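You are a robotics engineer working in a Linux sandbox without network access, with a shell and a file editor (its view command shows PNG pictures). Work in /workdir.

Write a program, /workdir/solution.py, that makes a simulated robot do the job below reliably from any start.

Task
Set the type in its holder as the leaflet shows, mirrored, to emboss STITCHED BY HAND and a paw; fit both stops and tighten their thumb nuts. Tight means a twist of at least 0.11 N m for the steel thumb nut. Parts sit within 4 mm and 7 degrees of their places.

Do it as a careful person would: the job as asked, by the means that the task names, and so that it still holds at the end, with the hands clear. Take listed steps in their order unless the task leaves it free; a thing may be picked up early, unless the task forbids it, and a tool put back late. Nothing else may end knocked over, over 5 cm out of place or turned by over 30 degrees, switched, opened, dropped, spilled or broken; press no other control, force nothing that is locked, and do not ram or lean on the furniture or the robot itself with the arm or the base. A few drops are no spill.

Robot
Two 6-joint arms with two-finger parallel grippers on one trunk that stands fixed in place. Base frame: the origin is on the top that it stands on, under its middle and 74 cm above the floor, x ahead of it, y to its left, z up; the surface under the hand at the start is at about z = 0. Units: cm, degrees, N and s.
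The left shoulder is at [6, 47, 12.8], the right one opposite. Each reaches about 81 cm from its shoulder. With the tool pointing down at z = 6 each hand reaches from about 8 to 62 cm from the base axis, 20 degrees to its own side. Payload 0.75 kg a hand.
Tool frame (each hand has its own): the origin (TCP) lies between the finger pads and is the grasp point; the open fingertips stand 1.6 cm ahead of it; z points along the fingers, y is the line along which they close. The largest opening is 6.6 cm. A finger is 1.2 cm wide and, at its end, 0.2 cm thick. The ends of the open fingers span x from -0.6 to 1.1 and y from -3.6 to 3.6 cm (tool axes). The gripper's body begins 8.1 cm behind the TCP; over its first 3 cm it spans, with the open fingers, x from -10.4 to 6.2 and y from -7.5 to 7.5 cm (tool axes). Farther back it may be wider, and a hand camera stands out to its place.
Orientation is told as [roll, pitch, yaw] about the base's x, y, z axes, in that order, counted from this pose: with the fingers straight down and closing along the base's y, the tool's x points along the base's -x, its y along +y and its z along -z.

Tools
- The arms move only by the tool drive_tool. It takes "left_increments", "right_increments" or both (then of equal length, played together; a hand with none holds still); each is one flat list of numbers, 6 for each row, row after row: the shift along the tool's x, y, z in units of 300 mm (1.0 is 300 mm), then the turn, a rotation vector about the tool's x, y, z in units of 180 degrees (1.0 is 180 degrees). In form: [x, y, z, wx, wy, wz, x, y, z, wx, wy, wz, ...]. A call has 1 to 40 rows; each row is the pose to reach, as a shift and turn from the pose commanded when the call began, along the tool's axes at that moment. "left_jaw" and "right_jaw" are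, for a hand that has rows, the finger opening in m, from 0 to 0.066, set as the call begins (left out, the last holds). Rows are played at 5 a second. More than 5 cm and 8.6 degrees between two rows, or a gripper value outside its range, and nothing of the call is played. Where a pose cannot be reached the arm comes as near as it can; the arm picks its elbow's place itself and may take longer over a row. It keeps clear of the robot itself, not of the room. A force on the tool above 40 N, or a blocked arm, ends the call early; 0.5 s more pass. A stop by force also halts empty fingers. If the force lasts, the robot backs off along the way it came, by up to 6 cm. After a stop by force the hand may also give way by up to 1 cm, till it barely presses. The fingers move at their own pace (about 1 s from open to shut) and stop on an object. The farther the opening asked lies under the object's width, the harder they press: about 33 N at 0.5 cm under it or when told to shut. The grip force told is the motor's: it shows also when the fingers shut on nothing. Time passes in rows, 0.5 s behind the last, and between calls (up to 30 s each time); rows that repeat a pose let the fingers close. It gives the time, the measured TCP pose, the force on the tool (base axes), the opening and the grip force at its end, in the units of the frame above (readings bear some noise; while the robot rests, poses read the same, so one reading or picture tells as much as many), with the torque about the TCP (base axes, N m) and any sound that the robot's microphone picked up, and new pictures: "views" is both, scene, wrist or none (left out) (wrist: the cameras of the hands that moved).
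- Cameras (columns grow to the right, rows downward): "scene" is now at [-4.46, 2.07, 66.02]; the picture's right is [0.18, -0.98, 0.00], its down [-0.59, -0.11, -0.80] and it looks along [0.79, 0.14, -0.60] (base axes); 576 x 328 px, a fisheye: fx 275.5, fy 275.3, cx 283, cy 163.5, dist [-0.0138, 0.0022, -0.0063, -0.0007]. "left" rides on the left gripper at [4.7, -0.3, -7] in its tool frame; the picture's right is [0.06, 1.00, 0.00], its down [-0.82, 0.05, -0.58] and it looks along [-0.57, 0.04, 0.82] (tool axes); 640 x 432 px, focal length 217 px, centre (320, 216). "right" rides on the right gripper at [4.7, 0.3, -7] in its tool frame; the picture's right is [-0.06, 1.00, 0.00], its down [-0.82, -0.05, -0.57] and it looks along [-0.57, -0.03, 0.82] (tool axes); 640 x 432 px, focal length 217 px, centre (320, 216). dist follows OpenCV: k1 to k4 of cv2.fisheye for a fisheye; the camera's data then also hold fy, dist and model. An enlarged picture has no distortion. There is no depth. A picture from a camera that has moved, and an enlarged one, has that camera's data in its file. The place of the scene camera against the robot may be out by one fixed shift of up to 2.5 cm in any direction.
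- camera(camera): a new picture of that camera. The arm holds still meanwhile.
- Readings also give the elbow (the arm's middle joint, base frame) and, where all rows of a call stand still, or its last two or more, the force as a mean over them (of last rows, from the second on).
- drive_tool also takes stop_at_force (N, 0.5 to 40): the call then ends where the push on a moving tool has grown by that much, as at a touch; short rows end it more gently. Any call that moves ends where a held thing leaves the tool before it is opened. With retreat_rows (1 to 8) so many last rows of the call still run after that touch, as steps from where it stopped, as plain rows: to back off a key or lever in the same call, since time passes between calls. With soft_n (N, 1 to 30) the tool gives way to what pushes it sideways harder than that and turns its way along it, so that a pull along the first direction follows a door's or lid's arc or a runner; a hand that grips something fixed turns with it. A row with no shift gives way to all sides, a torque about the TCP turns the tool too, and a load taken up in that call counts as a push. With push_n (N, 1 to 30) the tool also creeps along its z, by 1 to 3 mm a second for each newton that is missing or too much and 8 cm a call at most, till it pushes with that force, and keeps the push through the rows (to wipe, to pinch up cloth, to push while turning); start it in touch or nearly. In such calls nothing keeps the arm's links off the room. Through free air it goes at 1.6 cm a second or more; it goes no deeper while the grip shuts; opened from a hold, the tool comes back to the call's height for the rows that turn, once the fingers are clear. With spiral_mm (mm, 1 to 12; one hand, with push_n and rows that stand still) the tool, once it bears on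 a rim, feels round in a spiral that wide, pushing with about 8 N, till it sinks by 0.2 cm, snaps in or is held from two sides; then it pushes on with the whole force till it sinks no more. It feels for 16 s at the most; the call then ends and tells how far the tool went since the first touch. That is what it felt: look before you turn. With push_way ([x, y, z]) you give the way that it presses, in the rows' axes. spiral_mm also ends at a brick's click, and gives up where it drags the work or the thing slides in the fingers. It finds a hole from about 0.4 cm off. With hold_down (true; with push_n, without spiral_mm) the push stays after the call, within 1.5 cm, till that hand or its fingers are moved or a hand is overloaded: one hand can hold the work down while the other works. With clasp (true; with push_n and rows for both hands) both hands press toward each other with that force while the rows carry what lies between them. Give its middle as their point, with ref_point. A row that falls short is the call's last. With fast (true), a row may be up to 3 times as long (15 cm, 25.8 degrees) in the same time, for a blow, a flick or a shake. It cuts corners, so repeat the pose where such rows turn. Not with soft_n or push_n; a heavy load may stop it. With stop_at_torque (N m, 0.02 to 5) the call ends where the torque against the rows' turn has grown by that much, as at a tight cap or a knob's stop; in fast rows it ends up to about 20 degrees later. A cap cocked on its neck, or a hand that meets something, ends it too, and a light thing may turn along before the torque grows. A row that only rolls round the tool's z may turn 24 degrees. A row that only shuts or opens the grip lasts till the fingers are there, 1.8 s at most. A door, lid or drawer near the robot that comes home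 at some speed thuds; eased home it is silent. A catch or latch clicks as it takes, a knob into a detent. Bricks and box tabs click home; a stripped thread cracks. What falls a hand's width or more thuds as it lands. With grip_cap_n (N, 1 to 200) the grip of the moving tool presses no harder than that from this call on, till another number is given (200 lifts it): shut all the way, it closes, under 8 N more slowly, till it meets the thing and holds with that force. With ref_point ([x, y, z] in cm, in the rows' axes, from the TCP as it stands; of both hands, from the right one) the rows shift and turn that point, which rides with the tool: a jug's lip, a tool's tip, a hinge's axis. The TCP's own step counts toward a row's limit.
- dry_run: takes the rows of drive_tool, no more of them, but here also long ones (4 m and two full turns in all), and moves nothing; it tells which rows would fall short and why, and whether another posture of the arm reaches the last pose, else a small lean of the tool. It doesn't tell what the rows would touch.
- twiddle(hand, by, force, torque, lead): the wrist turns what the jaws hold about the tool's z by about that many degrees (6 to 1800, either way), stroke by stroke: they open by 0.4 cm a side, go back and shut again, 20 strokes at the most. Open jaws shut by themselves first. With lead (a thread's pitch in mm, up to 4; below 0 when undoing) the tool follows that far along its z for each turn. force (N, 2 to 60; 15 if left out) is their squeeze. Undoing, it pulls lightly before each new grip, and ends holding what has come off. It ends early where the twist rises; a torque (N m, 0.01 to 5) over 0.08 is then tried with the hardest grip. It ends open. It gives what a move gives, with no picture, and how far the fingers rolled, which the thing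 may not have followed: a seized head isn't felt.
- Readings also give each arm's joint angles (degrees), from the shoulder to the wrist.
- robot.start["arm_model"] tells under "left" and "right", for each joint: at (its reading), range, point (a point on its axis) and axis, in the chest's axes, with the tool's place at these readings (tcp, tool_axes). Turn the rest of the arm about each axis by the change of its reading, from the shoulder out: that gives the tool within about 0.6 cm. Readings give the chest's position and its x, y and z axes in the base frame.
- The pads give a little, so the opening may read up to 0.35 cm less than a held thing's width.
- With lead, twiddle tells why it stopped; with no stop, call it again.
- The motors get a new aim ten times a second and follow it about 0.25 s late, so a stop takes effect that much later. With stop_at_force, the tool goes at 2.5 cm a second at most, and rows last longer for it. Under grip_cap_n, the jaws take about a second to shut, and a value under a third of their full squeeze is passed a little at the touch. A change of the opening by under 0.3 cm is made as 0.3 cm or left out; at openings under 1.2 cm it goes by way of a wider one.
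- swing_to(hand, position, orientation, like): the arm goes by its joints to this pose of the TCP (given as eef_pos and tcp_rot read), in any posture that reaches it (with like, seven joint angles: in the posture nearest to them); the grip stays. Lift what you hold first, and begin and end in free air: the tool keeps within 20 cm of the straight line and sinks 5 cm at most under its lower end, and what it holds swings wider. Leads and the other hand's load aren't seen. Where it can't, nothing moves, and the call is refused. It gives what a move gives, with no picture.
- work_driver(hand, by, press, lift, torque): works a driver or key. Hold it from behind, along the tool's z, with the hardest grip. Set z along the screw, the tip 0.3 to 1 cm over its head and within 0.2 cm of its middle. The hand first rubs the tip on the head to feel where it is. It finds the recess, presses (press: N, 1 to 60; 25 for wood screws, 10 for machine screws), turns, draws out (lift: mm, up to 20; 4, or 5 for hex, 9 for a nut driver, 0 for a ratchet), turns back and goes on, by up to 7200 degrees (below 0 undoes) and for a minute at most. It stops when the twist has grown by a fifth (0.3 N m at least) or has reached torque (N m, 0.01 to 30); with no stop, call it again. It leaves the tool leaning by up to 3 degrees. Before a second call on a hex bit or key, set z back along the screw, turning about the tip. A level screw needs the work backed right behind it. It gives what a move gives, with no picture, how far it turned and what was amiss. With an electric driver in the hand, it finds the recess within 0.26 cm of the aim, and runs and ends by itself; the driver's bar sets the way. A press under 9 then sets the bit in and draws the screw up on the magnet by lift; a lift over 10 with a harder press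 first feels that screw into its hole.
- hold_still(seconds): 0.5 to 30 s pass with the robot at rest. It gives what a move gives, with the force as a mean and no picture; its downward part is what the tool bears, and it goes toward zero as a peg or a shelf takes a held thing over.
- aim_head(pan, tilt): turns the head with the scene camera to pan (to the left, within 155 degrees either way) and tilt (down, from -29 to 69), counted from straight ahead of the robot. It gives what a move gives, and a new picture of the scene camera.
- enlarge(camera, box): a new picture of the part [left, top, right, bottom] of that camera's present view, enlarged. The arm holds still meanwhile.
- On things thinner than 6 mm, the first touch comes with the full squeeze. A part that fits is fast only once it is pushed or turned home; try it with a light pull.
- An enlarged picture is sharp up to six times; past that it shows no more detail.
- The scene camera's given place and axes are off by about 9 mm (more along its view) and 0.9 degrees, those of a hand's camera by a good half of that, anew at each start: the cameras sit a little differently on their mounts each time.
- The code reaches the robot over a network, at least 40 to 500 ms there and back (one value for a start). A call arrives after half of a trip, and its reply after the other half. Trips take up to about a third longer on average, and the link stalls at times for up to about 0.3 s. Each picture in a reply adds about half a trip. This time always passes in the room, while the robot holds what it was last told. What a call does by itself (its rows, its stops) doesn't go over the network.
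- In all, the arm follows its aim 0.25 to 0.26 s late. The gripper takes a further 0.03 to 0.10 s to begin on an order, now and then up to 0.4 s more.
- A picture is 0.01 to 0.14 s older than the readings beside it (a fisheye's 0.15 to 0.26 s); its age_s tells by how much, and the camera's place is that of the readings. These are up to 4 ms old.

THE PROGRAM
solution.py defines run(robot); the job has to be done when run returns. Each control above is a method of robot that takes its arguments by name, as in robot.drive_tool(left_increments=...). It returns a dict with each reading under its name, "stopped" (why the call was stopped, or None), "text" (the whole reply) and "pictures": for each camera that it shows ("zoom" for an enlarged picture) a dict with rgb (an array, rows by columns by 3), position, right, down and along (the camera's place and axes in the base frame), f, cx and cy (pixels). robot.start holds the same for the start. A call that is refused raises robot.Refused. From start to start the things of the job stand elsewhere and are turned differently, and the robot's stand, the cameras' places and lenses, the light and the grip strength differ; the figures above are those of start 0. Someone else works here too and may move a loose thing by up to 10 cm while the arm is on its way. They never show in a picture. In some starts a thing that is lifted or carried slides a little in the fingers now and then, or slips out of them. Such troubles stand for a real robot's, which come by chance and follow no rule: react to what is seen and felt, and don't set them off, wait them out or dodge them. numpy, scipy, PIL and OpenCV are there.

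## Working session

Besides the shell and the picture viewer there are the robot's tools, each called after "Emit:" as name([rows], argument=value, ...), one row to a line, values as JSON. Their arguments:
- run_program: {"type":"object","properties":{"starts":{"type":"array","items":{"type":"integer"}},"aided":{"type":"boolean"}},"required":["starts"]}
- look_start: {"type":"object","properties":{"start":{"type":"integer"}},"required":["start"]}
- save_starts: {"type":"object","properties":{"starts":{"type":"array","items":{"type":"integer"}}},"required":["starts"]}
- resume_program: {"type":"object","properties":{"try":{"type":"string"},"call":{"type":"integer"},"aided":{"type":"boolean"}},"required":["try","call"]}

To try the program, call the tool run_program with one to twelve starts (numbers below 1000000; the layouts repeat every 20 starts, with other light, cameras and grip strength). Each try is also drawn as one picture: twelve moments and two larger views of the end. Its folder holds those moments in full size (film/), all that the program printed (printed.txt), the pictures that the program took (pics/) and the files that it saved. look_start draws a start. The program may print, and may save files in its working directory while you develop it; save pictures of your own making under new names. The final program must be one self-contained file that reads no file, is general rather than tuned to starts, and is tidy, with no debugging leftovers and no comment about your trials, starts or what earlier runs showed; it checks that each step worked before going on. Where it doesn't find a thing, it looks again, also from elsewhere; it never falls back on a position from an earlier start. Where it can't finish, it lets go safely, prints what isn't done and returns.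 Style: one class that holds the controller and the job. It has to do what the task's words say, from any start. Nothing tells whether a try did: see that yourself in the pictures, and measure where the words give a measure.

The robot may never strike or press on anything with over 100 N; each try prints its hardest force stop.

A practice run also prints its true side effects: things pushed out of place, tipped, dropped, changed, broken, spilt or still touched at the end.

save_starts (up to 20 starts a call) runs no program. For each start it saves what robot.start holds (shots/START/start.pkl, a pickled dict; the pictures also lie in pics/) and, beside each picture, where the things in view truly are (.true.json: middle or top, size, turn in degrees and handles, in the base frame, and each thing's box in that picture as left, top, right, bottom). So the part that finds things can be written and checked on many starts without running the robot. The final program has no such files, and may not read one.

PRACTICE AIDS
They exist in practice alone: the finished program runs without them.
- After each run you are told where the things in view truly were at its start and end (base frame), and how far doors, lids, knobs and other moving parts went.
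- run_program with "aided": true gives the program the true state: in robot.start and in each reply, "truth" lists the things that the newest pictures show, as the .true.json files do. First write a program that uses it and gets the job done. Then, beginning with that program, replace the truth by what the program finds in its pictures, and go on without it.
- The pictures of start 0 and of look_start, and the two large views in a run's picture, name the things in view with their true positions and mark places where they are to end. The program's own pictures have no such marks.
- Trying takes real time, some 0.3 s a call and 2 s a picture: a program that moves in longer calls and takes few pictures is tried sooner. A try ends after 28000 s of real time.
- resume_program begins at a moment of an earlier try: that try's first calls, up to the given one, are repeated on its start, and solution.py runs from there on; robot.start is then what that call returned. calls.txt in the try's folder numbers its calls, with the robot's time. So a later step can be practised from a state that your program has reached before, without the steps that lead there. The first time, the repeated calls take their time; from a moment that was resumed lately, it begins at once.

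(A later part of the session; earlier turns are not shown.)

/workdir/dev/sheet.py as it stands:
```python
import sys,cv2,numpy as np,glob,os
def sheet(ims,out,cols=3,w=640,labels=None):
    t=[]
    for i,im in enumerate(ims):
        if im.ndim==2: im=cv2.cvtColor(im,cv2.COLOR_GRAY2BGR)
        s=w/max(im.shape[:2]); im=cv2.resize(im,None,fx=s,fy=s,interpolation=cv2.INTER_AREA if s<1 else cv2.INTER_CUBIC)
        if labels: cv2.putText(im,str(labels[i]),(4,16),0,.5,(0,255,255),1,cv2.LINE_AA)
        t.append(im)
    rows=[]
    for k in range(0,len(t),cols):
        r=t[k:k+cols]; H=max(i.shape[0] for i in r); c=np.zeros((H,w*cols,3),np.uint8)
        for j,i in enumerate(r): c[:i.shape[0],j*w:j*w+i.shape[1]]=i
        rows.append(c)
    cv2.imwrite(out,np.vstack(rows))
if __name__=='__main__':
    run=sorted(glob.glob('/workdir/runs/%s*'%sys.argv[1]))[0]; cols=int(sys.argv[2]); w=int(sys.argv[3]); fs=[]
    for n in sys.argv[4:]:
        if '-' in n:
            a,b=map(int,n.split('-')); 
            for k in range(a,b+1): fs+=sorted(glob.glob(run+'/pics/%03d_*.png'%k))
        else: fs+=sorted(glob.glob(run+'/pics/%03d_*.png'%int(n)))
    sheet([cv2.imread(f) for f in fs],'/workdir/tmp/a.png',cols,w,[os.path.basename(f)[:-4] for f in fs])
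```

```bash
cd /workdir && cat src/b2_see.py src/b3_know.py src/b4_hold.py src/e_survey.py
```

```text
# ---------------------------------------------------------------- colours

def hues(rgb, cast=0.):
    """Red and blue against green, as logarithms, less the camera's colour cast."""
    tone = np.log(cv2.GaussianBlur(rgb, (0, 0), .8) + np.float32(5))
    return np.moveaxis(tone[..., ::2] - tone[..., 1:2] - np.float32(cast), 2, 0)


def colour_cast(rgb):
    """What a camera adds to the hues, judged by the green mat."""
    red, blue = hues(rgb)[:, rgb.max(2) > 60]
    mat = (red < np.percentile(red, 10) + .1) & (blue < .1)
    return np.median([red[mat], blue[mat]], axis=1) - MAT_HUES


def chart(views, height, judge):
    """A map of the bench at a height: the mean over the pictures of a verdict on the hues."""
    total = count = 0
    for view in views:
        flat = rectify(view, shift(*BENCH, height), BENCH_HALF, CHART_SCALE)
        seen = cv2.erode((flat.max(2) > 60).astype(np.uint8), np.ones((3, 3)))
        total, count = total + seen * judge(*hues(flat, view.cast)), count + seen
    return (total / np.maximum(count, 1)).astype(np.float32)


def best_rectangle(evidence, size, yaws):
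    """The level pose of the rectangle that gathers the most evidence on a chart."""
    reach = int(np.hypot(*size) / 2 * CHART_SCALE) + 1
    y, x = np.mgrid[-reach:reach + 1, -reach:reach + 1] / CHART_SCALE
    options = []
    for yaw in yaws:
        c, s = np.cos(np.radians(yaw)), np.sin(np.radians(yaw))
        inside = np.minimum(size[0] / 2 - abs(c * x + s * y), size[1] / 2 - abs(c * y - s * x))
        kernel = np.clip(inside * CHART_SCALE + .5, 0, 1)
        _, score, _, at = cv2.minMaxLoc(cv2.filter2D(evidence, -1, kernel, borderType=0))
        options.append((score, yaw, at))
    _, yaw, at = max(options)
    return shift(*(np.add(at, .5) / CHART_SCALE + BENCH - BENCH_HALF)) @ turn('z', yaw)


def outline(view, corners):
    """The convex outline that these points have in a picture."""
    local = carry(inverse(view.camera), corners)
    local[:, 2] = np.maximum(local[:, 2], 1)
    return cv2.convexHull(project(view, local).astype(np.float32))[:, 0]


def blank(mask, view, corners, margin):
    """Clear a mask where a convex thing shows, and `margin` pixels round it."""
    line = [np.round(outline(view, corners) - .5).astype(np.int32)]
    cv2.fillPoly(mask, line, 0)
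    cv2.polylines(mask, line, True, 0, 2 * int(margin) + 1)


def metal(view):
    """Which pixels are neither mat nor wood."""
    red, blue = hues(view.rgb, view.cast)
    light = cv2.GaussianBlur(view.rgb, (0, 0), .8)
    mat = (red < -.1) & (blue > -.45) & (blue < .03)
    wood = (red > .06) & (blue > -.55) & (blue < -.15)
    wood &= light[..., 0] > .45 * np.percentile(light[..., 0], 90)
    glare = (light[..., 0] > 247) & (light[..., 2] < 250) & (blue > -.55)
    return (~(mat | wood | glare)).astype(np.uint8)


def strike_out(mask, view, things, margin):
    """Clear a mask where known things show, but for what is brass or blue on the grey holder."""
    blue = hues(view.rgb, view.cast)[1]
    for shape, where in things:
        spared = mask & ((blue < -.6) | (blue > .12)) if shape is HOLDER else 0
        for body in shape.bodies:
            blank(mask, view, carry(where, body), margin)
        mask |= spared


# ---------------------------------------------------------------- telling the parts apart

def stencil(kind, yaw):
    """A piece of type from above, a pixel a mm: its bright letter, and the face round it."""
    x = WIDTHS[kind] / 2 - .05
    layers = []
    for lines in (glyph(kind), [[(x, .95, 0), (-x, .95, 0), (-x, -.95, 0), (x, -.95, 0)]]):
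        fine = np.zeros((108, 108), np.float32)
        lines = [np.round(carry(turn('z', yaw), line)[:, :2] * 640 + 856).astype(np.int32) for line in lines]
        cv2.fillPoly(fine, lines, 1, shift=4)
        layers.append(cv2.resize(fine, (27, 27), interpolation=cv2.INTER_AREA))
    ink, face = cv2.GaussianBlur(layers[0], (0, 0), .7).ravel(), (layers[1] > .6).ravel()
    ink = face * (ink - ink[face].mean())
    return ink / np.linalg.norm(ink), face / face.sum()


STENCIL_KEYS = [(kind, yaw) for kind in GLYPHS for yaw in range(0, 360, 6)]
STENCILS = np.float32([stencil(*key) for key in STENCIL_KEYS]).transpose(1, 2, 0)


def letter_guesses(view, plane):
    """The likeliest letters whose face lies near a pose: likeness, kind and pose."""
    flat = cv2.GaussianBlur(rectify(view, plane, (2.55, 2.55), 10)[..., 0].astype(np.float32), (0, 0), .6)
    patches = np.lib.stride_tricks.sliding_window_view(flat, (27, 27)).reshape(-1, 27 * 27)
    ink, face = STENCILS
    variance = patches ** 2 @ face - (patches @ face) ** 2
    likeness = patches @ ink / np.sqrt((np.maximum(variance, 0) + 25) * (face > 0).sum(0))
    best = likeness.max(0).reshape(len(GLYPHS), -1)
    guesses = []
    for k in np.argsort(-best.max(1))[:3]:
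        key = k * best.shape[1] + best[k].argmax()
        kind, yaw = STENCIL_KEYS[key]
        row, column = divmod(likeness[:, key].argmax(), 25)
        place = shift((column - 12) / 10, (row - 12) / 10, -FACE)
        guesses.append((best[k].max(), kind, plane @ place @ turn('z', yaw)))
    return guesses


def attitudes(kind):
    """Ways in which a part may lie, as rotations; in groups, the first leaning, the others resting."""
    abouts = {'stop': range(0, 360, 45), 'nut': [0]}.get(kind, (0, 45, 90))
    angles = range(15, 91, 15) if kind in ('stop', 'nut') else range(60 if kind in PLAIN else 15, 181, 15)
    tips = [(about, angle) for about in abouts for angle in angles if angle < 180 or about == 0]
    tips += [(0, 0)] * (kind not in PLAIN)
    resting = [[(about, angle)] for about, angle in tips if about % 90 == 0 and angle % 90 == 0]
    leaning = [tip for tip in tips if [tip] not in resting]
    return [np.array([(turn('z', yaw) @ turn('x', angle) @ turn('z', about))[:3, :3]
                      for about, angle in group for yaw in range(0, 360, 8)]) for group in [leaning] + resting]


ATTITUDES = {kind: attitudes(kind) for kind in PARTS if kind not in GLYPHS}


def blob(mask, pixel, size):
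    """The patch of a mask that lies nearest to a pixel, rid of lines thinner than `size`."""
    disc = cv2.getStructuringElement(cv2.MORPH_ELLIPSE, (int(size) | 1,) * 2)
    mask = cv2.morphologyEx(mask.astype(np.uint8), cv2.MORPH_OPEN, disc)
    lines = cv2.findContours(mask, cv2.RETR_EXTERNAL, cv2.CHAIN_APPROX_NONE)[0]
    lines = [line for line in lines if cv2.contourArea(line) > 4 * size ** 2]
    nearness = [cv2.pointPolygonTest(line, tuple(map(float, pixel)), True) for line in lines]
    return lines[np.argmax(nearness)][:, 0] + .5 if lines and max(nearness) > -3 * size else None


def outline_guesses(view, line, kind, ground):
    """Poses in which a part would have this outline: misfit, kind, pose and whether it rests."""
    shape, eye = PARTS[kind], view.camera[:3, 3]
    middle = on_plane(view, line.mean(0), ground + .9)[0] - eye
    rays = on_plane(view, line, ground) - eye
    rim = rays * (middle @ middle / (rays @ middle))[:, None] - middle
    across = np.array(ring(0, 0, 0, 1))[:, :2] @ np.linalg.svd(middle[None])[2][1:]
    guesses = []
    for group, turns in enumerate(ATTITUDES[kind]):
        corners = (shape.corners - shape.middle) @ turns.transpose(0, 2, 1)
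        miss = (rim @ across.T).max(0) - (corners @ across.T).max(1)
        slide = miss @ across * 2 / len(across)
        misfit = np.sqrt(((miss - slide @ across.T) ** 2).mean(1))
        for _ in range(30 if kind == 'nut' else 4 if group else 6):
            k = misfit.argmin()
            if np.isfinite(misfit[k]):
                way = middle + slide[k]
                place = eye + way * (ground - corners[k, :, 2].min() - eye[2]) / way[2]
                guesses.append((misfit[k], kind, pose(turns[k], place - turns[k] @ shape.middle), group > 0))
            alike = abs(turns[:, :, 2] @ turns[k, :, 2]) if kind == 'nut' else (turns * turns[k]).sum((1, 2)) / 3
            misfit[alike > .93] = np.inf
    return guesses


def overlap(view, line, corners):
    """How well a thing's outline and a patch's agree, from 0 to 1."""
    a, b = cv2.convexHull(line.astype(np.float32)), outline(view, corners)
    both = cv2.intersectConvexConvex(a, b)[0]
    return both / (cv2.contourArea(a) + cv2.contourArea(b) - both)


def letter_options(view, point, covers):
    """The letters that may stand at a point, upright or leaning, with their scores."""
    for likeness, kind, guess in letter_guesses(view, shift(*point) @ shift(z=FACE / 2)):
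        for yaw in () if likeness < .6 else (0, 180) if kind in 'SH' else (0,):
            start = guess @ turn('z', yaw)
            tipped = [start @ shift(z=FACE) @ turn(axis, angle) @ shift(z=-FACE)
                      for axis in 'xy' for angle in (-20, 20)]
            for rests, starts in ((True, [start]), (False, tipped)):
                found = search(view, PARTS[kind], starts, spread(.3, .5, 1 if rests else 12, 5), covers, .3)
                yield Record(kind=kind, pose=found.pose, rests=rests,
                             score=found.cover + .12 * rests + likeness - .8)


def plain_options(view, point, grounds, covers):
    """The parts that show no letter and may lie at a point, by the colour there, with their scores."""
    pixel = project(view, carry(inverse(view.camera), point))
    size = .35 * view.f / np.linalg.norm(point - view.camera[:3, 3])
    red, blue = hues(cv2.GaussianBlur(view.rgb, (0, 0), 1.2), view.cast)
    brass = blue < np.where(red < .03, -.35, -.49)
    steel = (abs(red) < .1) & (blue > -.2) & (view.rgb[..., 1] > .55 * np.median(view.rgb[..., 1]))
    if blob(blue > .15, pixel, size) is not None:
        kinds, mask, weight = ['stop'], metal(view), 1
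    elif blob(blue < -.7, pixel, size) is not None:
        kinds, mask, weight = ['space', *PLAIN], brass, 2.5
    elif blob(steel, pixel, size) is not None:
        kinds, mask, weight = ['nut'], metal(view), .5
    else:
        return
    mask = mask.astype(np.uint8)
    strike_out(mask, view, covers, size / 4)
    line = blob(mask, pixel, size)
    if line is None:
        return
    guesses = [guess for kind, ground in product(kinds, grounds)
               for guess in outline_guesses(view, line, kind, ground) if guess[3] or ground == min(grounds)]
    for _, kind, guess, rests in sorted(guesses, key=lambda guess: guess[0] - .05 * guess[3])[:40]:
        found = fit(view, PARTS[kind], guess, spread(.3, .15, 1 if rests else 12, 6, guess), covers, .4)
        corners = carry(found.pose, PARTS[kind].corners)
        afloat = abs(corners[:, 2].min() - carry(guess, PARTS[kind].corners)[:, 2].min())
        score = found.cover + weight * (overlap(view, line, corners) - .9) - .6 * max(afloat - .25, 0)
        yield Record(kind=kind, pose=found.pose, rests=rests, score=score + .12 * rests + .25 * (kind == 'nut'))


def recognise(view, point, grounds, things):
    """The part that a close-up shows at a point, with its pose and a score; None if there is none."""
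    point = on_plane(view, project(view, carry(inverse(view.camera), point)), np.mean(grounds) + 1)[0]
    covers = [(shape, where) for shape, where in things if shape is not BOARD]
    known = [carry(where, shape.middle) for shape, where in covers]
    options = [option for option in letter_options(view, point, covers)
               if all(distance(centre(option), other) > .6 for other in known)]
    if max([option.score for option in options], default=0) < .8:
        options += plain_options(view, point, grounds, covers)
    for option in options:
        option.score -= .2 * (not option.rests and not propped(option, things))
    return max(options, key=lambda option: option.score, default=None)


def read_side(view, guess, covers):
    """The letter on a lying piece of type that is taken to be in this pose; None if it shows none."""
    options = []
    for likeness, kind, start in letter_guesses(view, guess @ shift(z=FACE)):
        if likeness > .5:
            found = fit(view, PARTS[kind], start, spread(.3, .3, 4, 6, start), covers, .4)
            options.append(Record(kind=kind, pose=found.pose, rests=True, score=found.cover + likeness - .6))
    return max((option for option in options if option.score > .7), key=lambda option: option.score, default=None)


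def spun(kind, axis, angle):
    """A turn of a part about its middle."""
    middle = shift(*PARTS[kind].middle)
    return middle @ turn(axis, angle) @ inverse(middle)


def centre(part):
    return carry(part.pose, PARTS[part.kind].middle)


def find_foot(view, part, covers):
    """Turn the space's pose so that its bevelled foot is where the picture shows it."""
    turns = [part.pose @ spun(part.kind, 'x', angle) for angle in range(0, 360, 90)]
    fits = [fit(view, PARTS[part.kind], where, spread(.15, .2, 2, 2, where), covers, .25) for where in turns]
    part.pose = max(fits, key=lambda found: found.cover).pose


def propped(part, things):
    """Whether a part touches one of these things that it could lean on."""
    shape = PARTS[part.kind]
    foot = carry(part.pose, shape.corners)[:, 2].min()
    return any(carry(where, other.corners)[:, 2].max() > foot + .15
               and separation(shape, part.pose, other, where) < .45 for other, where in things)


# ---------------------------------------------------------------- ways to hold a part

def layout():
    """The places in the holder, in the order in which the leaflet fills them."""
    places = []
    for y, row in ROWS:
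        ends = WALL - np.cumsum([WIDTHS[kind] for kind in row])
        places += [(kind, shift(end + WIDTHS[kind] / 2, y, BED)) for kind, end in zip(row, ends)]
    places += [(kind, shift(STUD, y, z)) for kind, z in (('stop', BED), ('nut', BED + STOP_TOP)) for y, _ in ROWS]
    return [Record(kind=kind, pose=where, found=None, done=False, twist=0.) for kind, where in places]


def twins(kind):
    """The turns that leave an upright part as it was."""
    step = 30 if kind == 'nut' else 180 if kind in ('I', 'N', 'space') else 360
    return [turn('z', yaw) for yaw in range(0, 360, step)]


def setting_grips(kind):
    """Poses of the hand on a part that leave the fingers room at the part's place."""
    if kind == 'nut':
        return [twin @ shift(z=.35 + TIP) @ DOWN for twin in twins(kind)]
    if kind == 'stop':
        return [shift(1.2, 0, .35 + TIP) @ turn('z', yaw) @ shift(.25) @ DOWN for yaw in (0, 180)]
    edges = ((180, 1.1), (0, .8))[:1 if kind == 'space' else 2]
    return [shift(WIDTHS[kind] / 2 - edge, 0, 1.15 + TIP) @ turn('z', yaw) @ DOWN for yaw, edge in edges]


def other_grips(part):
    """Poses of the hand on a part that close across its sides, the most upright hand first."""
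    shape, down, grips = PARTS[part.kind], -part.pose[2, :3], []
    axes = [turn('z', yaw)[:3, 0] for yaw in range(0, 360, 30 if part.kind == 'nut' else 90)]
    axes.sort(key=lambda axis: np.ptp(shape.corners @ axis) > 3)
    sinkings = [sunk for sunk in (.25, 0, -.25, -.5) if np.ptp(shape.corners @ down) / 2 + sunk > .15]
    for tilt, sunk in product((0, 15, -15, 30, -30, 43, -43, 47, -47), sinkings):
        for axis in axes + [np.array([0, 0, 1]), np.array([0, 0, -1])]:
            if abs(axis @ down) < .6:
                across = np.cross(axis, down) / np.linalg.norm(np.cross(axis, down))
                grips.append(pose(np.c_[across, axis, np.cross(across, axis)], shape.middle)
                             @ turn('y', tilt) @ shift(-.25, 0, sunk - TIP))
    return grips


def girth(kind, grip):
    """The width of a part between the fingers."""
    return np.ptp(PARTS[kind].corners @ grip[:3, 1])


def disorder(kind, where):
    """How many quarter turns a part is from standing upright."""
    quarters = round(lean(where) / 90)
    return quarters % 2 if kind == 'stop' else quarters


def resting_poses(kind):
    """The ways in which a part can rest on a top at its origin, the upright ones first."""
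    poses = []
    for axis, angle in (('x', 0), ('x', 90), ('x', -90), ('y', 90), ('y', -90), ('x', 180)):
        corners = carry(turn(axis, angle), PARTS[kind].corners)
        poses.append(shift(*-corners.mean(0)[:2], -corners[:, 2].min()) @ turn(axis, angle))
    return sorted(poses, key=lambda where: disorder(kind, where))

    # ------------------------------------------------------------ what stands where

    def pieces(self, but=None):
        """The model and the pose of each part, loose or in its place."""
        return ([(PARTS[part.kind], part.pose) for part in self.parts if part is not but]
                + [(PARTS[place.kind], self.holder @ place.found) for place in self.places
                   if place.found is not None and place is not but])

    def lettered(self):
        """The holder's model with the outlines of the letters that are set in it."""
        return model(HOLDER.bodies, [(carry(place.pose, line), 1) for place in self.places
                                     if place.done and place.kind in GLYPHS for line in glyph(place.kind)])

    def fixtures(self):
        return [(TRUNK, np.eye(4)), (HOLDER, self.holder)] + self.furniture

    def in_hand(self, arm):
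        """What hides things from a hand's camera: the fingers and their load."""
        hand = self.tool(arm)
        held = [(PARTS[arm.load.kind], hand @ inverse(arm.load.grip))] if arm.load else []
        return [(finger_model(arm.gap), hand)] + held

    def covers(self, arm, point):
        """What may hide some of a part that lies at a point."""
        others = [(shape, where) for shape, where in self.pieces() if distance(carry(where, shape.middle), point) > .8]
        return self.in_hand(arm) + around(others + self.fixtures()[1:], point, 4)

    def ground(self, point):
        """The height of the top under a point: that of a board or the holder's bed, or of the mat."""
        return BOARD_TOP * any((shape is BOARD or shape is HOLDER) and depth(shape, where, [(*point[:2], .4)]) < .1
                               for shape, where in self.fixtures())

    def map_furniture(self, views):
        """Find the leaflet's stand and the two boards in the survey's pictures."""
        evidence = chart(views, 0, lambda red, blue: 1. * (blue > -.1) - (red < -.09))
        evidence[:, :int((45 - BENCH[0] + BENCH_HALF[0]) * CHART_SCALE)] = -1
        self.furniture = [(LEAFLET, best_rectangle(evidence, (3, 42), np.arange(-10, 10, .5)) @ shift(-1.5))]
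        evidence = chart(views, BOARD_TOP, lambda red, blue: 1. * (red > 0) * (blue < -.12) - (red < -.08) * (blue < 0))
        for side in (1, -1):
            half = evidence * (side * (np.arange(len(evidence)) - len(evidence) / 2) > 0)[:, None]
            board = best_rectangle(half, (27, 25), range(-20, 21))
            for view in views:
                if side * view.camera[1, 3] > 0 and view.camera[0, 3] > board[0, 3]:
                    board = level(fit(view, BOARD, board, spread(.3, .01, .01, .5), reach=.5).pose)
            self.furniture.append((BOARD, board))

    def examine(self, arm, point):
        """Recognise what lies at a point, if the camera has the whole of it in sight."""
        view, covers = self.close_up(arm, point, 7), self.covers(arm, point)
        part = recognise(view, point, list({self.ground(near) for near in ring(*point, .7, 6)}), covers)
        if part is None or part.score < .6:
            return None
        corners = carry(part.pose, PARTS[part.kind].corners)
        pixels = outline(view, corners)
        into = inverse(covers[0][1])
        if (pixels < 0).any() or (pixels > view.rgb.shape[1::-1]).any() or hidden(
                carry(into, corners), carry(into, view.camera[:3, 3]), covers[0][0].hulls).mean() > .1:
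            return None
        return part

    def scan(self, arm, view, near=(30, 0), reach=80):
        """Note the parts in a picture that are not known yet; return the points where something else lies."""
        mask, scale, leads = metal(view), view.f / view.camera[2, 3], []
        doubtful = [part.pose for part in self.parts if part.score < .8]
        strike_out(mask, view, [(shape, where) for shape, where in self.fixtures()[1:] + self.pieces()
                                if shape is not BOARD and not any(where is other for other in doubtful)]
                   + self.in_hand(arm), .4 * scale)
        mask = cv2.morphologyEx(mask, cv2.MORPH_OPEN, np.ones((int(.2 * scale) + 1,) * 2))
        x, y, _ = on_plane(view, np.indices(mask.shape)[::-1].reshape(2, -1).T, 1.4).T
        inside = ((2 < x) & (x < 60) & (abs(y) < 56) & (distance((x, y), near) < reach)).reshape(mask.shape)
        for _ in range(30):
            density = cv2.GaussianBlur(mask.astype(np.float32), (0, 0), .5 * scale)
            _, most, _, pixel = cv2.minMaxLoc(density * inside)
            if most < .25:
                break
            cv2.circle(mask, pixel, int(scale), 0, -1)
            point = on_plane(view, pixel, 1.4)[0]
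            part = self.examine(arm, point) if depth(TRUNK, np.eye(4), [point]) > 0 else False
            if part:
                blank(mask, view, carry(part.pose, PARTS[part.kind].corners), .4 * scale)
                rivals = [other for other in self.parts if distance(centre(other), centre(part)) < 1.2]
                self.note(max(rivals + [part], key=lambda one: one.score))
            elif part is None and all(distance(point, other) > 2 for other in leads):
                leads.append(point)
        return leads

    def note(self, part):
        """Keep a part in mind instead of whatever was thought to lie there; a nut keeps its way up."""
        for other in [other for other in self.parts if distance(centre(other), centre(part)) < 1.2]:
            if part.kind == other.kind == 'nut' and part.pose[:3, 2] @ other.pose[:3, 2] < -.5:
                part.pose = part.pose @ spun('nut', 'x', 180)
            self.forget(other)
        self.parts.append(part)

    def forget(self, part):
        self.parts = [other for other in self.parts if other is not part]
```

```bash
cd /workdir && cat dev/harness.py dev/t2.py dev/build.py; ls runs | tail -30; ls runs/021_start70 | head -30
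```

```text
import pickle, time, traceback, sys, glob
np.set_printoptions(precision=2, suppress=True, linewidth=200)
class Proxy:
    def __init__(s, robot): s.r = robot; s.start = robot.start; s.n = 0; s.clock = 0; s.Refused = robot.Refused; s.last = robot.start; s.seen = None
    def __getattr__(s, name):
        def call(**kw):
            s.n += 1
            r = getattr(s.r, name)(**kw); s.clock = r.get('clock', s.clock)
            if 'left_force' in r: s.last = r
            if r.get('stopped'): say('STOP', name, r['stopped'][:90])
            if 'sound' in r['text'] or 'heard' in r['text']: say('SOUND', [l for l in r['text'].split('\n') if 'sound' in l or 'heard' in l])
            s.seen = r.get('truth')
            return r
        return call
D = None
def say(*a, loud=False):
    line = '%4d %5.0f ' % (D.robot.n, D.robot.clock) + ' '.join(str(x) for x in a)
    open('trace.txt', 'a').write(line + '\n')
    if loud: sys.stdout.write(line[:100] + '\n')
def print(*a): say(*a, loud=True)
def p6(m):
    v = untwist(m); return np.r_[v[:3], np.degrees(v[3:])]
NAMED = {**PARTS, 'holder': HOLDER, 'leaflet': LEAFLET, 'board': BOARD}
def named(shape): return next((k for k, v in NAMED.items() if v is shape), 'holder' if len(shape.hulls) == 7 else 'fingers')
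_fit, _recognise = fit, recognise
def fit(view, shape, guess, prior, covers=(), reach=.4, tries=24):
    f = _fit(view, shape, guess, prior, covers, reach, tries)
    if hasattr(view, 'entry') and named(shape) not in ('fingers', 'board'):
        view.entry['fits'].append((named(shape), guess, f.pose, f.cover))
        view.entry.update(covers=[(named(k), w) for k, w in covers], prior=prior)
    D.lastfit = f; return f
def recognise(view, point, grounds, covers):
    r = _recognise(view, point, grounds, covers)
    view.entry.update(point=point, grounds=grounds, covers=[(named(k), w) for k, w in covers], best=r and dict(r.__dict__), fits=[]); return r
class Dev(Typesetter):
    def __init__(s, robot):
        global D; D = s
        s.log = []; s.chunk = 0; s.robot = Proxy(robot)
        if OPT.get('resume'):
            run, call = OPT['resume']
            s.__dict__.update(pickle.load(open(glob.glob('/workdir/runs/' + run)[0] + '/state_%d.pkl' % call, 'rb'))); s.robot.n = call
            s.furniture = [(NAMED[k], w) for k, w in s.furniture]
        else: super().__init__(s.robot)
    def prepare(s):
        super().prepare(); say('parts', ' '.join('%s:%.2f%s' % (p.kind, p.score, '' if lean(p.pose) < 5 else '@%d' % lean(p.pose)) for p in s.parts), 'leads', len(s.leads))
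        only = OPT.get('only')
        if isinstance(only, dict): only = next((v for k, v in only.items() if distance(k, s.holder[:, 3]) < .7), None)
        if only:
            for i, p in enumerate(s.places): p.done = i not in only
    def advance(s, place):
        d = {k: v for k, v in s.__dict__.items() if k not in ('log', 'chunk', 'robot', 'sightings', 'lastfit')}
        d['furniture'] = [(named(k), w) for k, w in s.furniture]; d['sightings'] = []
        pickle.dump(d, open('state_%d.pkl' % s.robot.n, 'wb')); say('== advance', place.kind)
        if len(s.log) > 100: s.dump()
        super().advance(place)
    def picture(s, arm, middle=None, zoom=1.):
        v = super().picture(arm, middle, zoom); fr = sys._getframe(1); tags = []
        while len(tags) < 3:
            if fr.f_code.co_name not in ('close_up', 'picture', '<listcomp>', *tags): tags.append(fr.f_code.co_name)
            fr = fr.f_back
        v.entry = dict(tag=tags[0], by=tags[1], n=s.robot.n, jpg=cv2.imencode('.jpg', v.rgb, [1, 93])[1], f=v.f, centre=v.centre, camera=v.camera, arm=arm.name, cast=arm.cast, read=arm.read, gap=arm.gap, tool=s.tool(arm), fits=[], truth=s.robot.seen, holder=s.holder, load=arm.load and dict(arm.load.__dict__))
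        s.log.append(v.entry); return v
    def move(s, arm, *goals, **kw):
        m = dict(n=s.robot.n, arm=arm.name, first=arm.read + arm.zero, aim0=arm.aim + arm.zero, way0=arm.way, bias=arm.bias.copy(), slack=arm.slack, kw=kw, goal=s.posture(arm, goals[-1]), count=len(goals), load=arm.load is not None)
        super().move(arm, *goals, **kw); m.update(last=arm.read + arm.zero, aim=arm.aim + arm.zero, way=arm.way, miss=(s.tool(arm) - goals[-1])[:3, 3], by=sys._getframe(1).f_code.co_name)
        with open('moves.pkl', 'ab') as f: pickle.dump(m, f)
        miss = (s.tool(arm) - goals[-1])[:3, 3]
        if kw.get('touching') and abs(miss).max() > .35: say('  touch: miss', miss, 'F', s.robot.last[arm.name + '_force'])
    def examine(s, arm, point):
        p = super().examine(arm, point); s.log[-1].update(result=p and dict(p.__dict__))
        say('  examine', point, p and '%s %.2f lean %d rests %d %s' % (p.kind, p.score, lean(p.pose), p.rests, centre(p))); return p
    def inspect(s, point, known=None):
        p = super().inspect(point, known); say(' inspect', known.kind if known else point, '->', p and '%s %.2f lean %d %s' % (p.kind, p.score, lean(p.pose), centre(p))); return p
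    def plan(s, part, place):
        t = time.process_time(); p = super().plan(part, place)
        say(' plan', p.arm.name, 'tilt %.0f' % (180 - lean(p.pose @ p.grip)), 'room %.2f open %.1f' % (p.room, p.opening), 'goal', None if p.goal is None else '%s lean %d' % (p.goal[:3, 3], lean(p.goal)), 'cpu %.1f' % (time.process_time() - t)); return p
    def see_load(s, arm):
        g = arm.load.grip; super().see_load(arm); d = p6(g @ inverse(arm.load.grip))
        if abs(d[:3]).max() > .15 or abs(d[3:]).max() > 2.5 or s.lastfit.cover < .6: say('  load', d, 'c%.2f gap %.2f' % (s.lastfit.cover, arm.gap))
    def see_holder(s, arm):
        h = s.holder; super().see_holder(arm); d = p6(inverse(h) @ s.holder)
        if abs(d[:3]).max() > .3 or abs(d[3:]).max() > 1.2 or s.lastfit.cover < .5: say('  holder', d, 'c%.2f' % s.lastfit.cover, 'z %.2f lean %.1f' % (s.holder[2, 3], lean(s.holder)))
    def see_fitted(s, arm, place):
        o = super().see_fitted(arm, place); say(' fitted', place.kind, None if o is None else p6(o), 'c%.2f' % s.lastfit.cover); return o
    def roll(s, arm, degrees):
        t = super().roll(arm, degrees); s.rolls = getattr(s, 'rolls', []) + [(degrees, t, arm.gap)]; return t
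    def stroke(s, arm, friction):
        s.rolls = []; a = s.tool(arm)
        try: r = super().stroke(arm, friction); return r
        finally: say('  stroke %.3f' % locals().get('r', -1), 'fr %.3f grip %.0f' % (friction, s.robot.last[arm.name + '_finger_force']), 'gap %.2f' % arm.gap, a[:3, 3], (s.tool(arm) - a)[:3, 3], ' '.join('%s%d' % ('.' * (d < 5), round(100 * t)) for d, t, g in s.rolls))
    def persist(s, step, times=3):
        def logged():
            try: step()
            except (ValueError, IndexError, cv2.error): say(traceback.format_exc()); raise
        return super().persist(logged, times)
    def take_off(s, arm, place, inverted):
        say('take_off', inverted); super().take_off(arm, place, inverted)
    def draw_holder(s):
        h = s.holder; super().draw_holder(); say('drawn', (s.holder - h)[:2, 3], round(heading(s.holder) - heading(h), 1))
    def gauge(s, arm, place):
        o = super().gauge(arm, place); say('  gauge', place.kind, o); return o
    def spot_holder(s, arm):
        h = s.holder; super().spot_holder(arm); say('  spot', s.holder[:2, 3], round(heading(s.holder)), '' if h is None else p6(inverse(h) @ s.holder))
    def review(s):
        w = super().review(); say('review wrong', [p.kind for p in w]); return w
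    def look_round(s, point):
        super().look_round(point); say(' look_round', point, 'leads', len(s.leads))
    def dump(s):
        pickle.dump(s.log, open('log_%02d.pkl' % s.chunk, 'wb')); s.chunk += 1; s.log = []
    def lettered(s):
        return HOLDER if OPT.get('only') else super().lettered()
    def run(s):
        if OPT.get('probe'): exec(open('/workdir/dev/probe.py').read(), {**globals(), 's': s})
        else: super().run()
def run(robot):
    t0 = time.time(); d = Dev(robot)
    try: d.run()
    except Exception: say(traceback.format_exc()); sys.stdout.write(traceback.format_exc()[-600:])
    finally: d.dump(); say('real', round(time.time() - t0), 'cpu', round(time.process_time()), 'done', sum(p.done for p in d.places), 'twist %.2f %.2f' % (d.places[-2].twist, d.places[-1].twist), loud=True)
from core import *
import re
def moves(d):
    out=[]
    with open(d+'/moves.pkl','rb') as f:
        while True:
            try: out.append(pickle.load(f))
            except EOFError: return out
if __name__=='__main__':
  for d in dirs('021_*'):
    o=state(d.split('/')[-1],int(glob.glob(d+'/state_*.pkl')[0].split('_')[-1][:-4])); A={a.name:a for a in o.arms}
    M=[m for m in moves(d) if m['by']=='grip_nut']
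    S=[(int(l.split()[0]),[float(x) for x in re.findall(r'-?\d+\.\d*',l[l.index('['):l.rindex(']')])]) for l in open(d+'/trace.txt') if ' stroke ' in l]
    row=[]
    for n,v in S:
        m=[m for m in M if m['n']<n][-1]; a=A[m['arm']]; z=lambda q:o.forward(a,q)[0][2,3]
        nxt=[k for k in M if k['n']>n and k['n']<n+8]
        row.append('%d/%d/%d/%s'%tuple([round(100*x) for x in (z(m['last'])-z(m['goal']), v[2]-z(m['last']), v[5])]+[round(100*(z(nxt[0]['first'])-v[2]-v[5])) if nxt else '-']))
    print(d[-2:],' '.join(row[:9]))
import sys
parts='_head a_geom b_models b2_see b3_know b4_hold c_arm d_calibrate e_survey f_plan g_handle h_job'.split()
s=''.join(open('/workdir/src/%s.py'%p).read() for p in parts)
if len(sys.argv)>1 and sys.argv[1]=='final':
    s+='\n\ndef run(robot):\n    Typesetter(robot).run()\n'
else:
    s+='\n\nOPT=dict(%s)\n'%','.join(sys.argv[1:])+open('/workdir/dev/harness.py').read()
compile(s,'solution.py','exec')
open('/workdir/solution.py','w').write(s)
017_start7
018_start45
018_start53
018_start55
018_start7
019_start41
019_start43
019_start44
019_start48
019_start49
019_start50
019_start51
019_start52
019_start54
019_start56
019_start57
019_start58
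020_start41
021_start61
021_start63
021_start68
021_start69
021_start70
021_start71
021_start73
021_start75
021_start77
021_start78
021_start81
021_start88
calls.txt
film
film.png
log_00.pkl
log_01.pkl
log_02.pkl
log_03.pkl
log_04.pkl
log_05.pkl
log_06.pkl
log_07.pkl
log_08.pkl
log_09.pkl
log_10.pkl
log_11.pkl
log_12.pkl
log_13.pkl
moves.pkl
printed.txt
solution.py
state_1005.pkl
state_1067.pkl
state_1084.pkl
state_1121.pkl
state_1155.pkl
state_129.pkl
state_1322.pkl
state_1404.pkl
state_1423.pkl
state_1441.pkl
```

```bash
cd /workdir && python dev/t2.py 2>&1 | cut -c1-220 | head -60; cat dev/core.py dev/tr.sh dev/ed.py
```

```text
61 -20/-2/-11/-12 -4/-3/-9/1 -13/0/-6/-6 -10/-1/-10/-1 -9/-11/-10/-4 -1/-8/-10/-7 -3/-5/-10/-8 24/-19/-6/- 6/14/-11/-5
63 -1/-1/-9/5 4/-9/-9/-3 -3/-4/-8/-3 2/6/-9/-2 4/-2/-9/-3 2/-7/-8/-3 -4/-4/-6/- 4/-5/-11/7 -7/-3/-13/-1
68 2/-10/-7/-5 -1/-9/-10/1 0/-11/-7/-2 -5/-6/-8/-2 1/-11/-7/-3 -1/-14/-6/- -7/-7/-10/-4 6/-12/-10/0 2/-5/-9/-3
69 17/0/-15/-4 -15/-4/-9/-25 11/4/-10/15 -27/13/-12/-20 -9/15/-13/-37 41/1/-6/-52 10/10/-6/- 1/-10/-11/-12 -17/-14/-10/-6
70 -25/-24/-10/-
71 -14/-5/-9/0 -5/-6/-8/-3 -2/-3/-8/0 -2/-12/-7/-3 -13/-19/-6/-2 -6/-7/-9/- -6/-1/-11/-3 5/4/-12/-3 -7/2/-9/-3
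73 2/-46/-9/12 -6/-17/-9/-14 5/11/-11/-14 -10/-29/-9/9 19/7/-16/-16 -26/-3/-7/- 1/-3/-9/-16 3/-13/-11/-3 0/-2/-11/-7
75 -9/-6/-10/-5 -2/-12/-10/-4 4/-14/-14/-19 -3/-5/-11/-13 -40/1/-1/- -6/-4/-7/-9 -2/-7/-1/- -11/-10/-11/-13 8/-5/-11/-9
77 16/7/-8/-12 -3/-4/-8/-4 -6/-11/-8/-2 -12/-10/-7/3 -7/-5/-8/-3 2/-6/-5/- 1/-4/-9/2 -3/-13/-6/-2 -1/0/-9/-4
78 29/-8/-9/-5 24/-4/-10/5 -8/-10/-9/8 -7/-19/-7/6 23/0/-12/-9 -14/19/-10/-19 56/0/-5/- -23/21/-11/-46 -13/6/-8/-12
81 -15/-3/-10/-6 -14/-2/-11/6 -12/-8/-10/-18 -6/-17/-8/-6 21/7/-12/-20 1/-14/-10/-18 4/-3/-9/- -12/-2/-1/-8 6/-5/-4/-4
88 10/-1/-9/-5 14/8/-12/-5 -6/3/-11/-6 8/7/-8/-6 -16/1/-5/-2 22/3/-9/-5 1/0/-4/- -3/-3/-7/-3 -2/-9/-4/-6
import numpy as np, cv2, pickle, sys, glob, time
sys.path.insert(0,'/workdir/dev')
from sheet import sheet
np.set_printoptions(precision=2,suppress=True,linewidth=200)
exec(''.join(open('/workdir/src/%s.py'%p).read() for p in '_head a_geom b_models b2_see b3_know b4_hold c_arm d_calibrate e_survey f_plan g_handle h_job'.split()))
NAMED = {**PARTS, 'holder': HOLDER, 'leaflet': LEAFLET, 'board': BOARD}
def p6(m):
    v = untwist(m); return np.r_[v[:3], np.degrees(v[3:])]
def draw(view,shape,where,covers=(),im=None,col=(0,0,255),z=1):
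    if im is None: im=cv2.resize(view.rgb[...,::-1],None,fx=z,fy=z,interpolation=cv2.INTER_CUBIC)
    for u in visible_edges(view,shape,where,covers,5/z)[1]: cv2.circle(im,tuple(((u*z-.5)*16).astype(int).tolist()),8,col,-1,cv2.LINE_AA,4)
    return im
def dirs(g): return sorted(glob.glob('/workdir/runs/'+g))
def logs(d):
    d=d if d[0]=='/' else dirs(d)[0]
    return [l for f in sorted(glob.glob(d+'/log_*.pkl')) for l in pickle.load(open(f,'rb'))]
def V(l): return Record(rgb=cv2.imdecode(l['jpg'],1),f=l['f'],centre=l['centre'],camera=l['camera'],blurred={},cast=l.get('cast',0))
def C(l): return [(NAMED[k] if k!='fingers' else finger_model(l['gap']),w) for k,w in l.get('covers',[])]
def state(run,n):
    o=Typesetter.__new__(Typesetter); o.__dict__.update(pickle.load(open(dirs(run)[0]+'/state_%d.pkl'%n,'rb'))); o.furniture=[(NAMED[k],w) for k,w in o.furniture]; return o
def shown(l):
    v=V(l); im=v.rgb[...,::-1].copy(); t=''
    if l.get('best'): r=l['best']; draw(v,PARTS[r['kind']],r['pose'],im=im); t='%s %.2f'%(r['kind'],r['score'])
    elif l['fits']:
        name,g,p,c=l['fits'][-1] if l['tag'] in('see_load',) else max(l['fits'],key=lambda f:f[3]); draw(v,NAMED[name],p,im=im); t='%s %.2f'%(name,c)
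    return im,'%d %s %s'%(l['n'],l['tag'],t)
#!/bin/bash
# tr.sh RUNGLOB [lines before] [max setbacks]
for d in /workdir/runs/$1; do echo "--- $(basename $d)"; grep -E -m ${3:-20} -B${2:-0} 'Setback|Traceback|Error' $d/trace.txt | cut -c1-170; done
import os,re
os.chdir('/workdir')
def sub(f,a,b):
    f='src/%s.py'%f if '/' not in f else f
    s=open(f).read(); assert a in s,(f,a); open(f,'w').write(s.replace(a,b,1))
def put(f,text):
    """replace (or append) each def in text, by name"""
    f='src/%s.py'%f; s=open(f).read(); text=text.strip('\n')+'\n'
    ind=re.match(r' *',text).group(0)
    for chunk in re.split(r'\n+(?=%sdef )'%ind,text):
        name=re.match(r' *def (\w+)',chunk).group(1); chunk=chunk.rstrip('\n')+'\n'
        m=re.search(r'^%sdef %s\(.*\n(?:(?:%s .*)?\n)*'%(ind,name,ind),s,re.M)
        if m:
            old=m.group(0); tail=old[len(old.rstrip('\n'))+1:]
            s=s[:m.start()]+chunk+tail+s[m.end():]
        else: s=s.rstrip('\n')+'\n'+('\n' if ind else '\n\n')+chunk
    open(f,'w').write(s)
def drop(f,name):
    f='src/%s.py'%f; s=open(f).read()
    m=re.search(r'^( *)def %s\(.*\n(?:(?:\1 .*)?\n)*'%name,s,re.M); assert m,name
    open(f,'w').write(s[:m.start()]+s[m.end():])
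```

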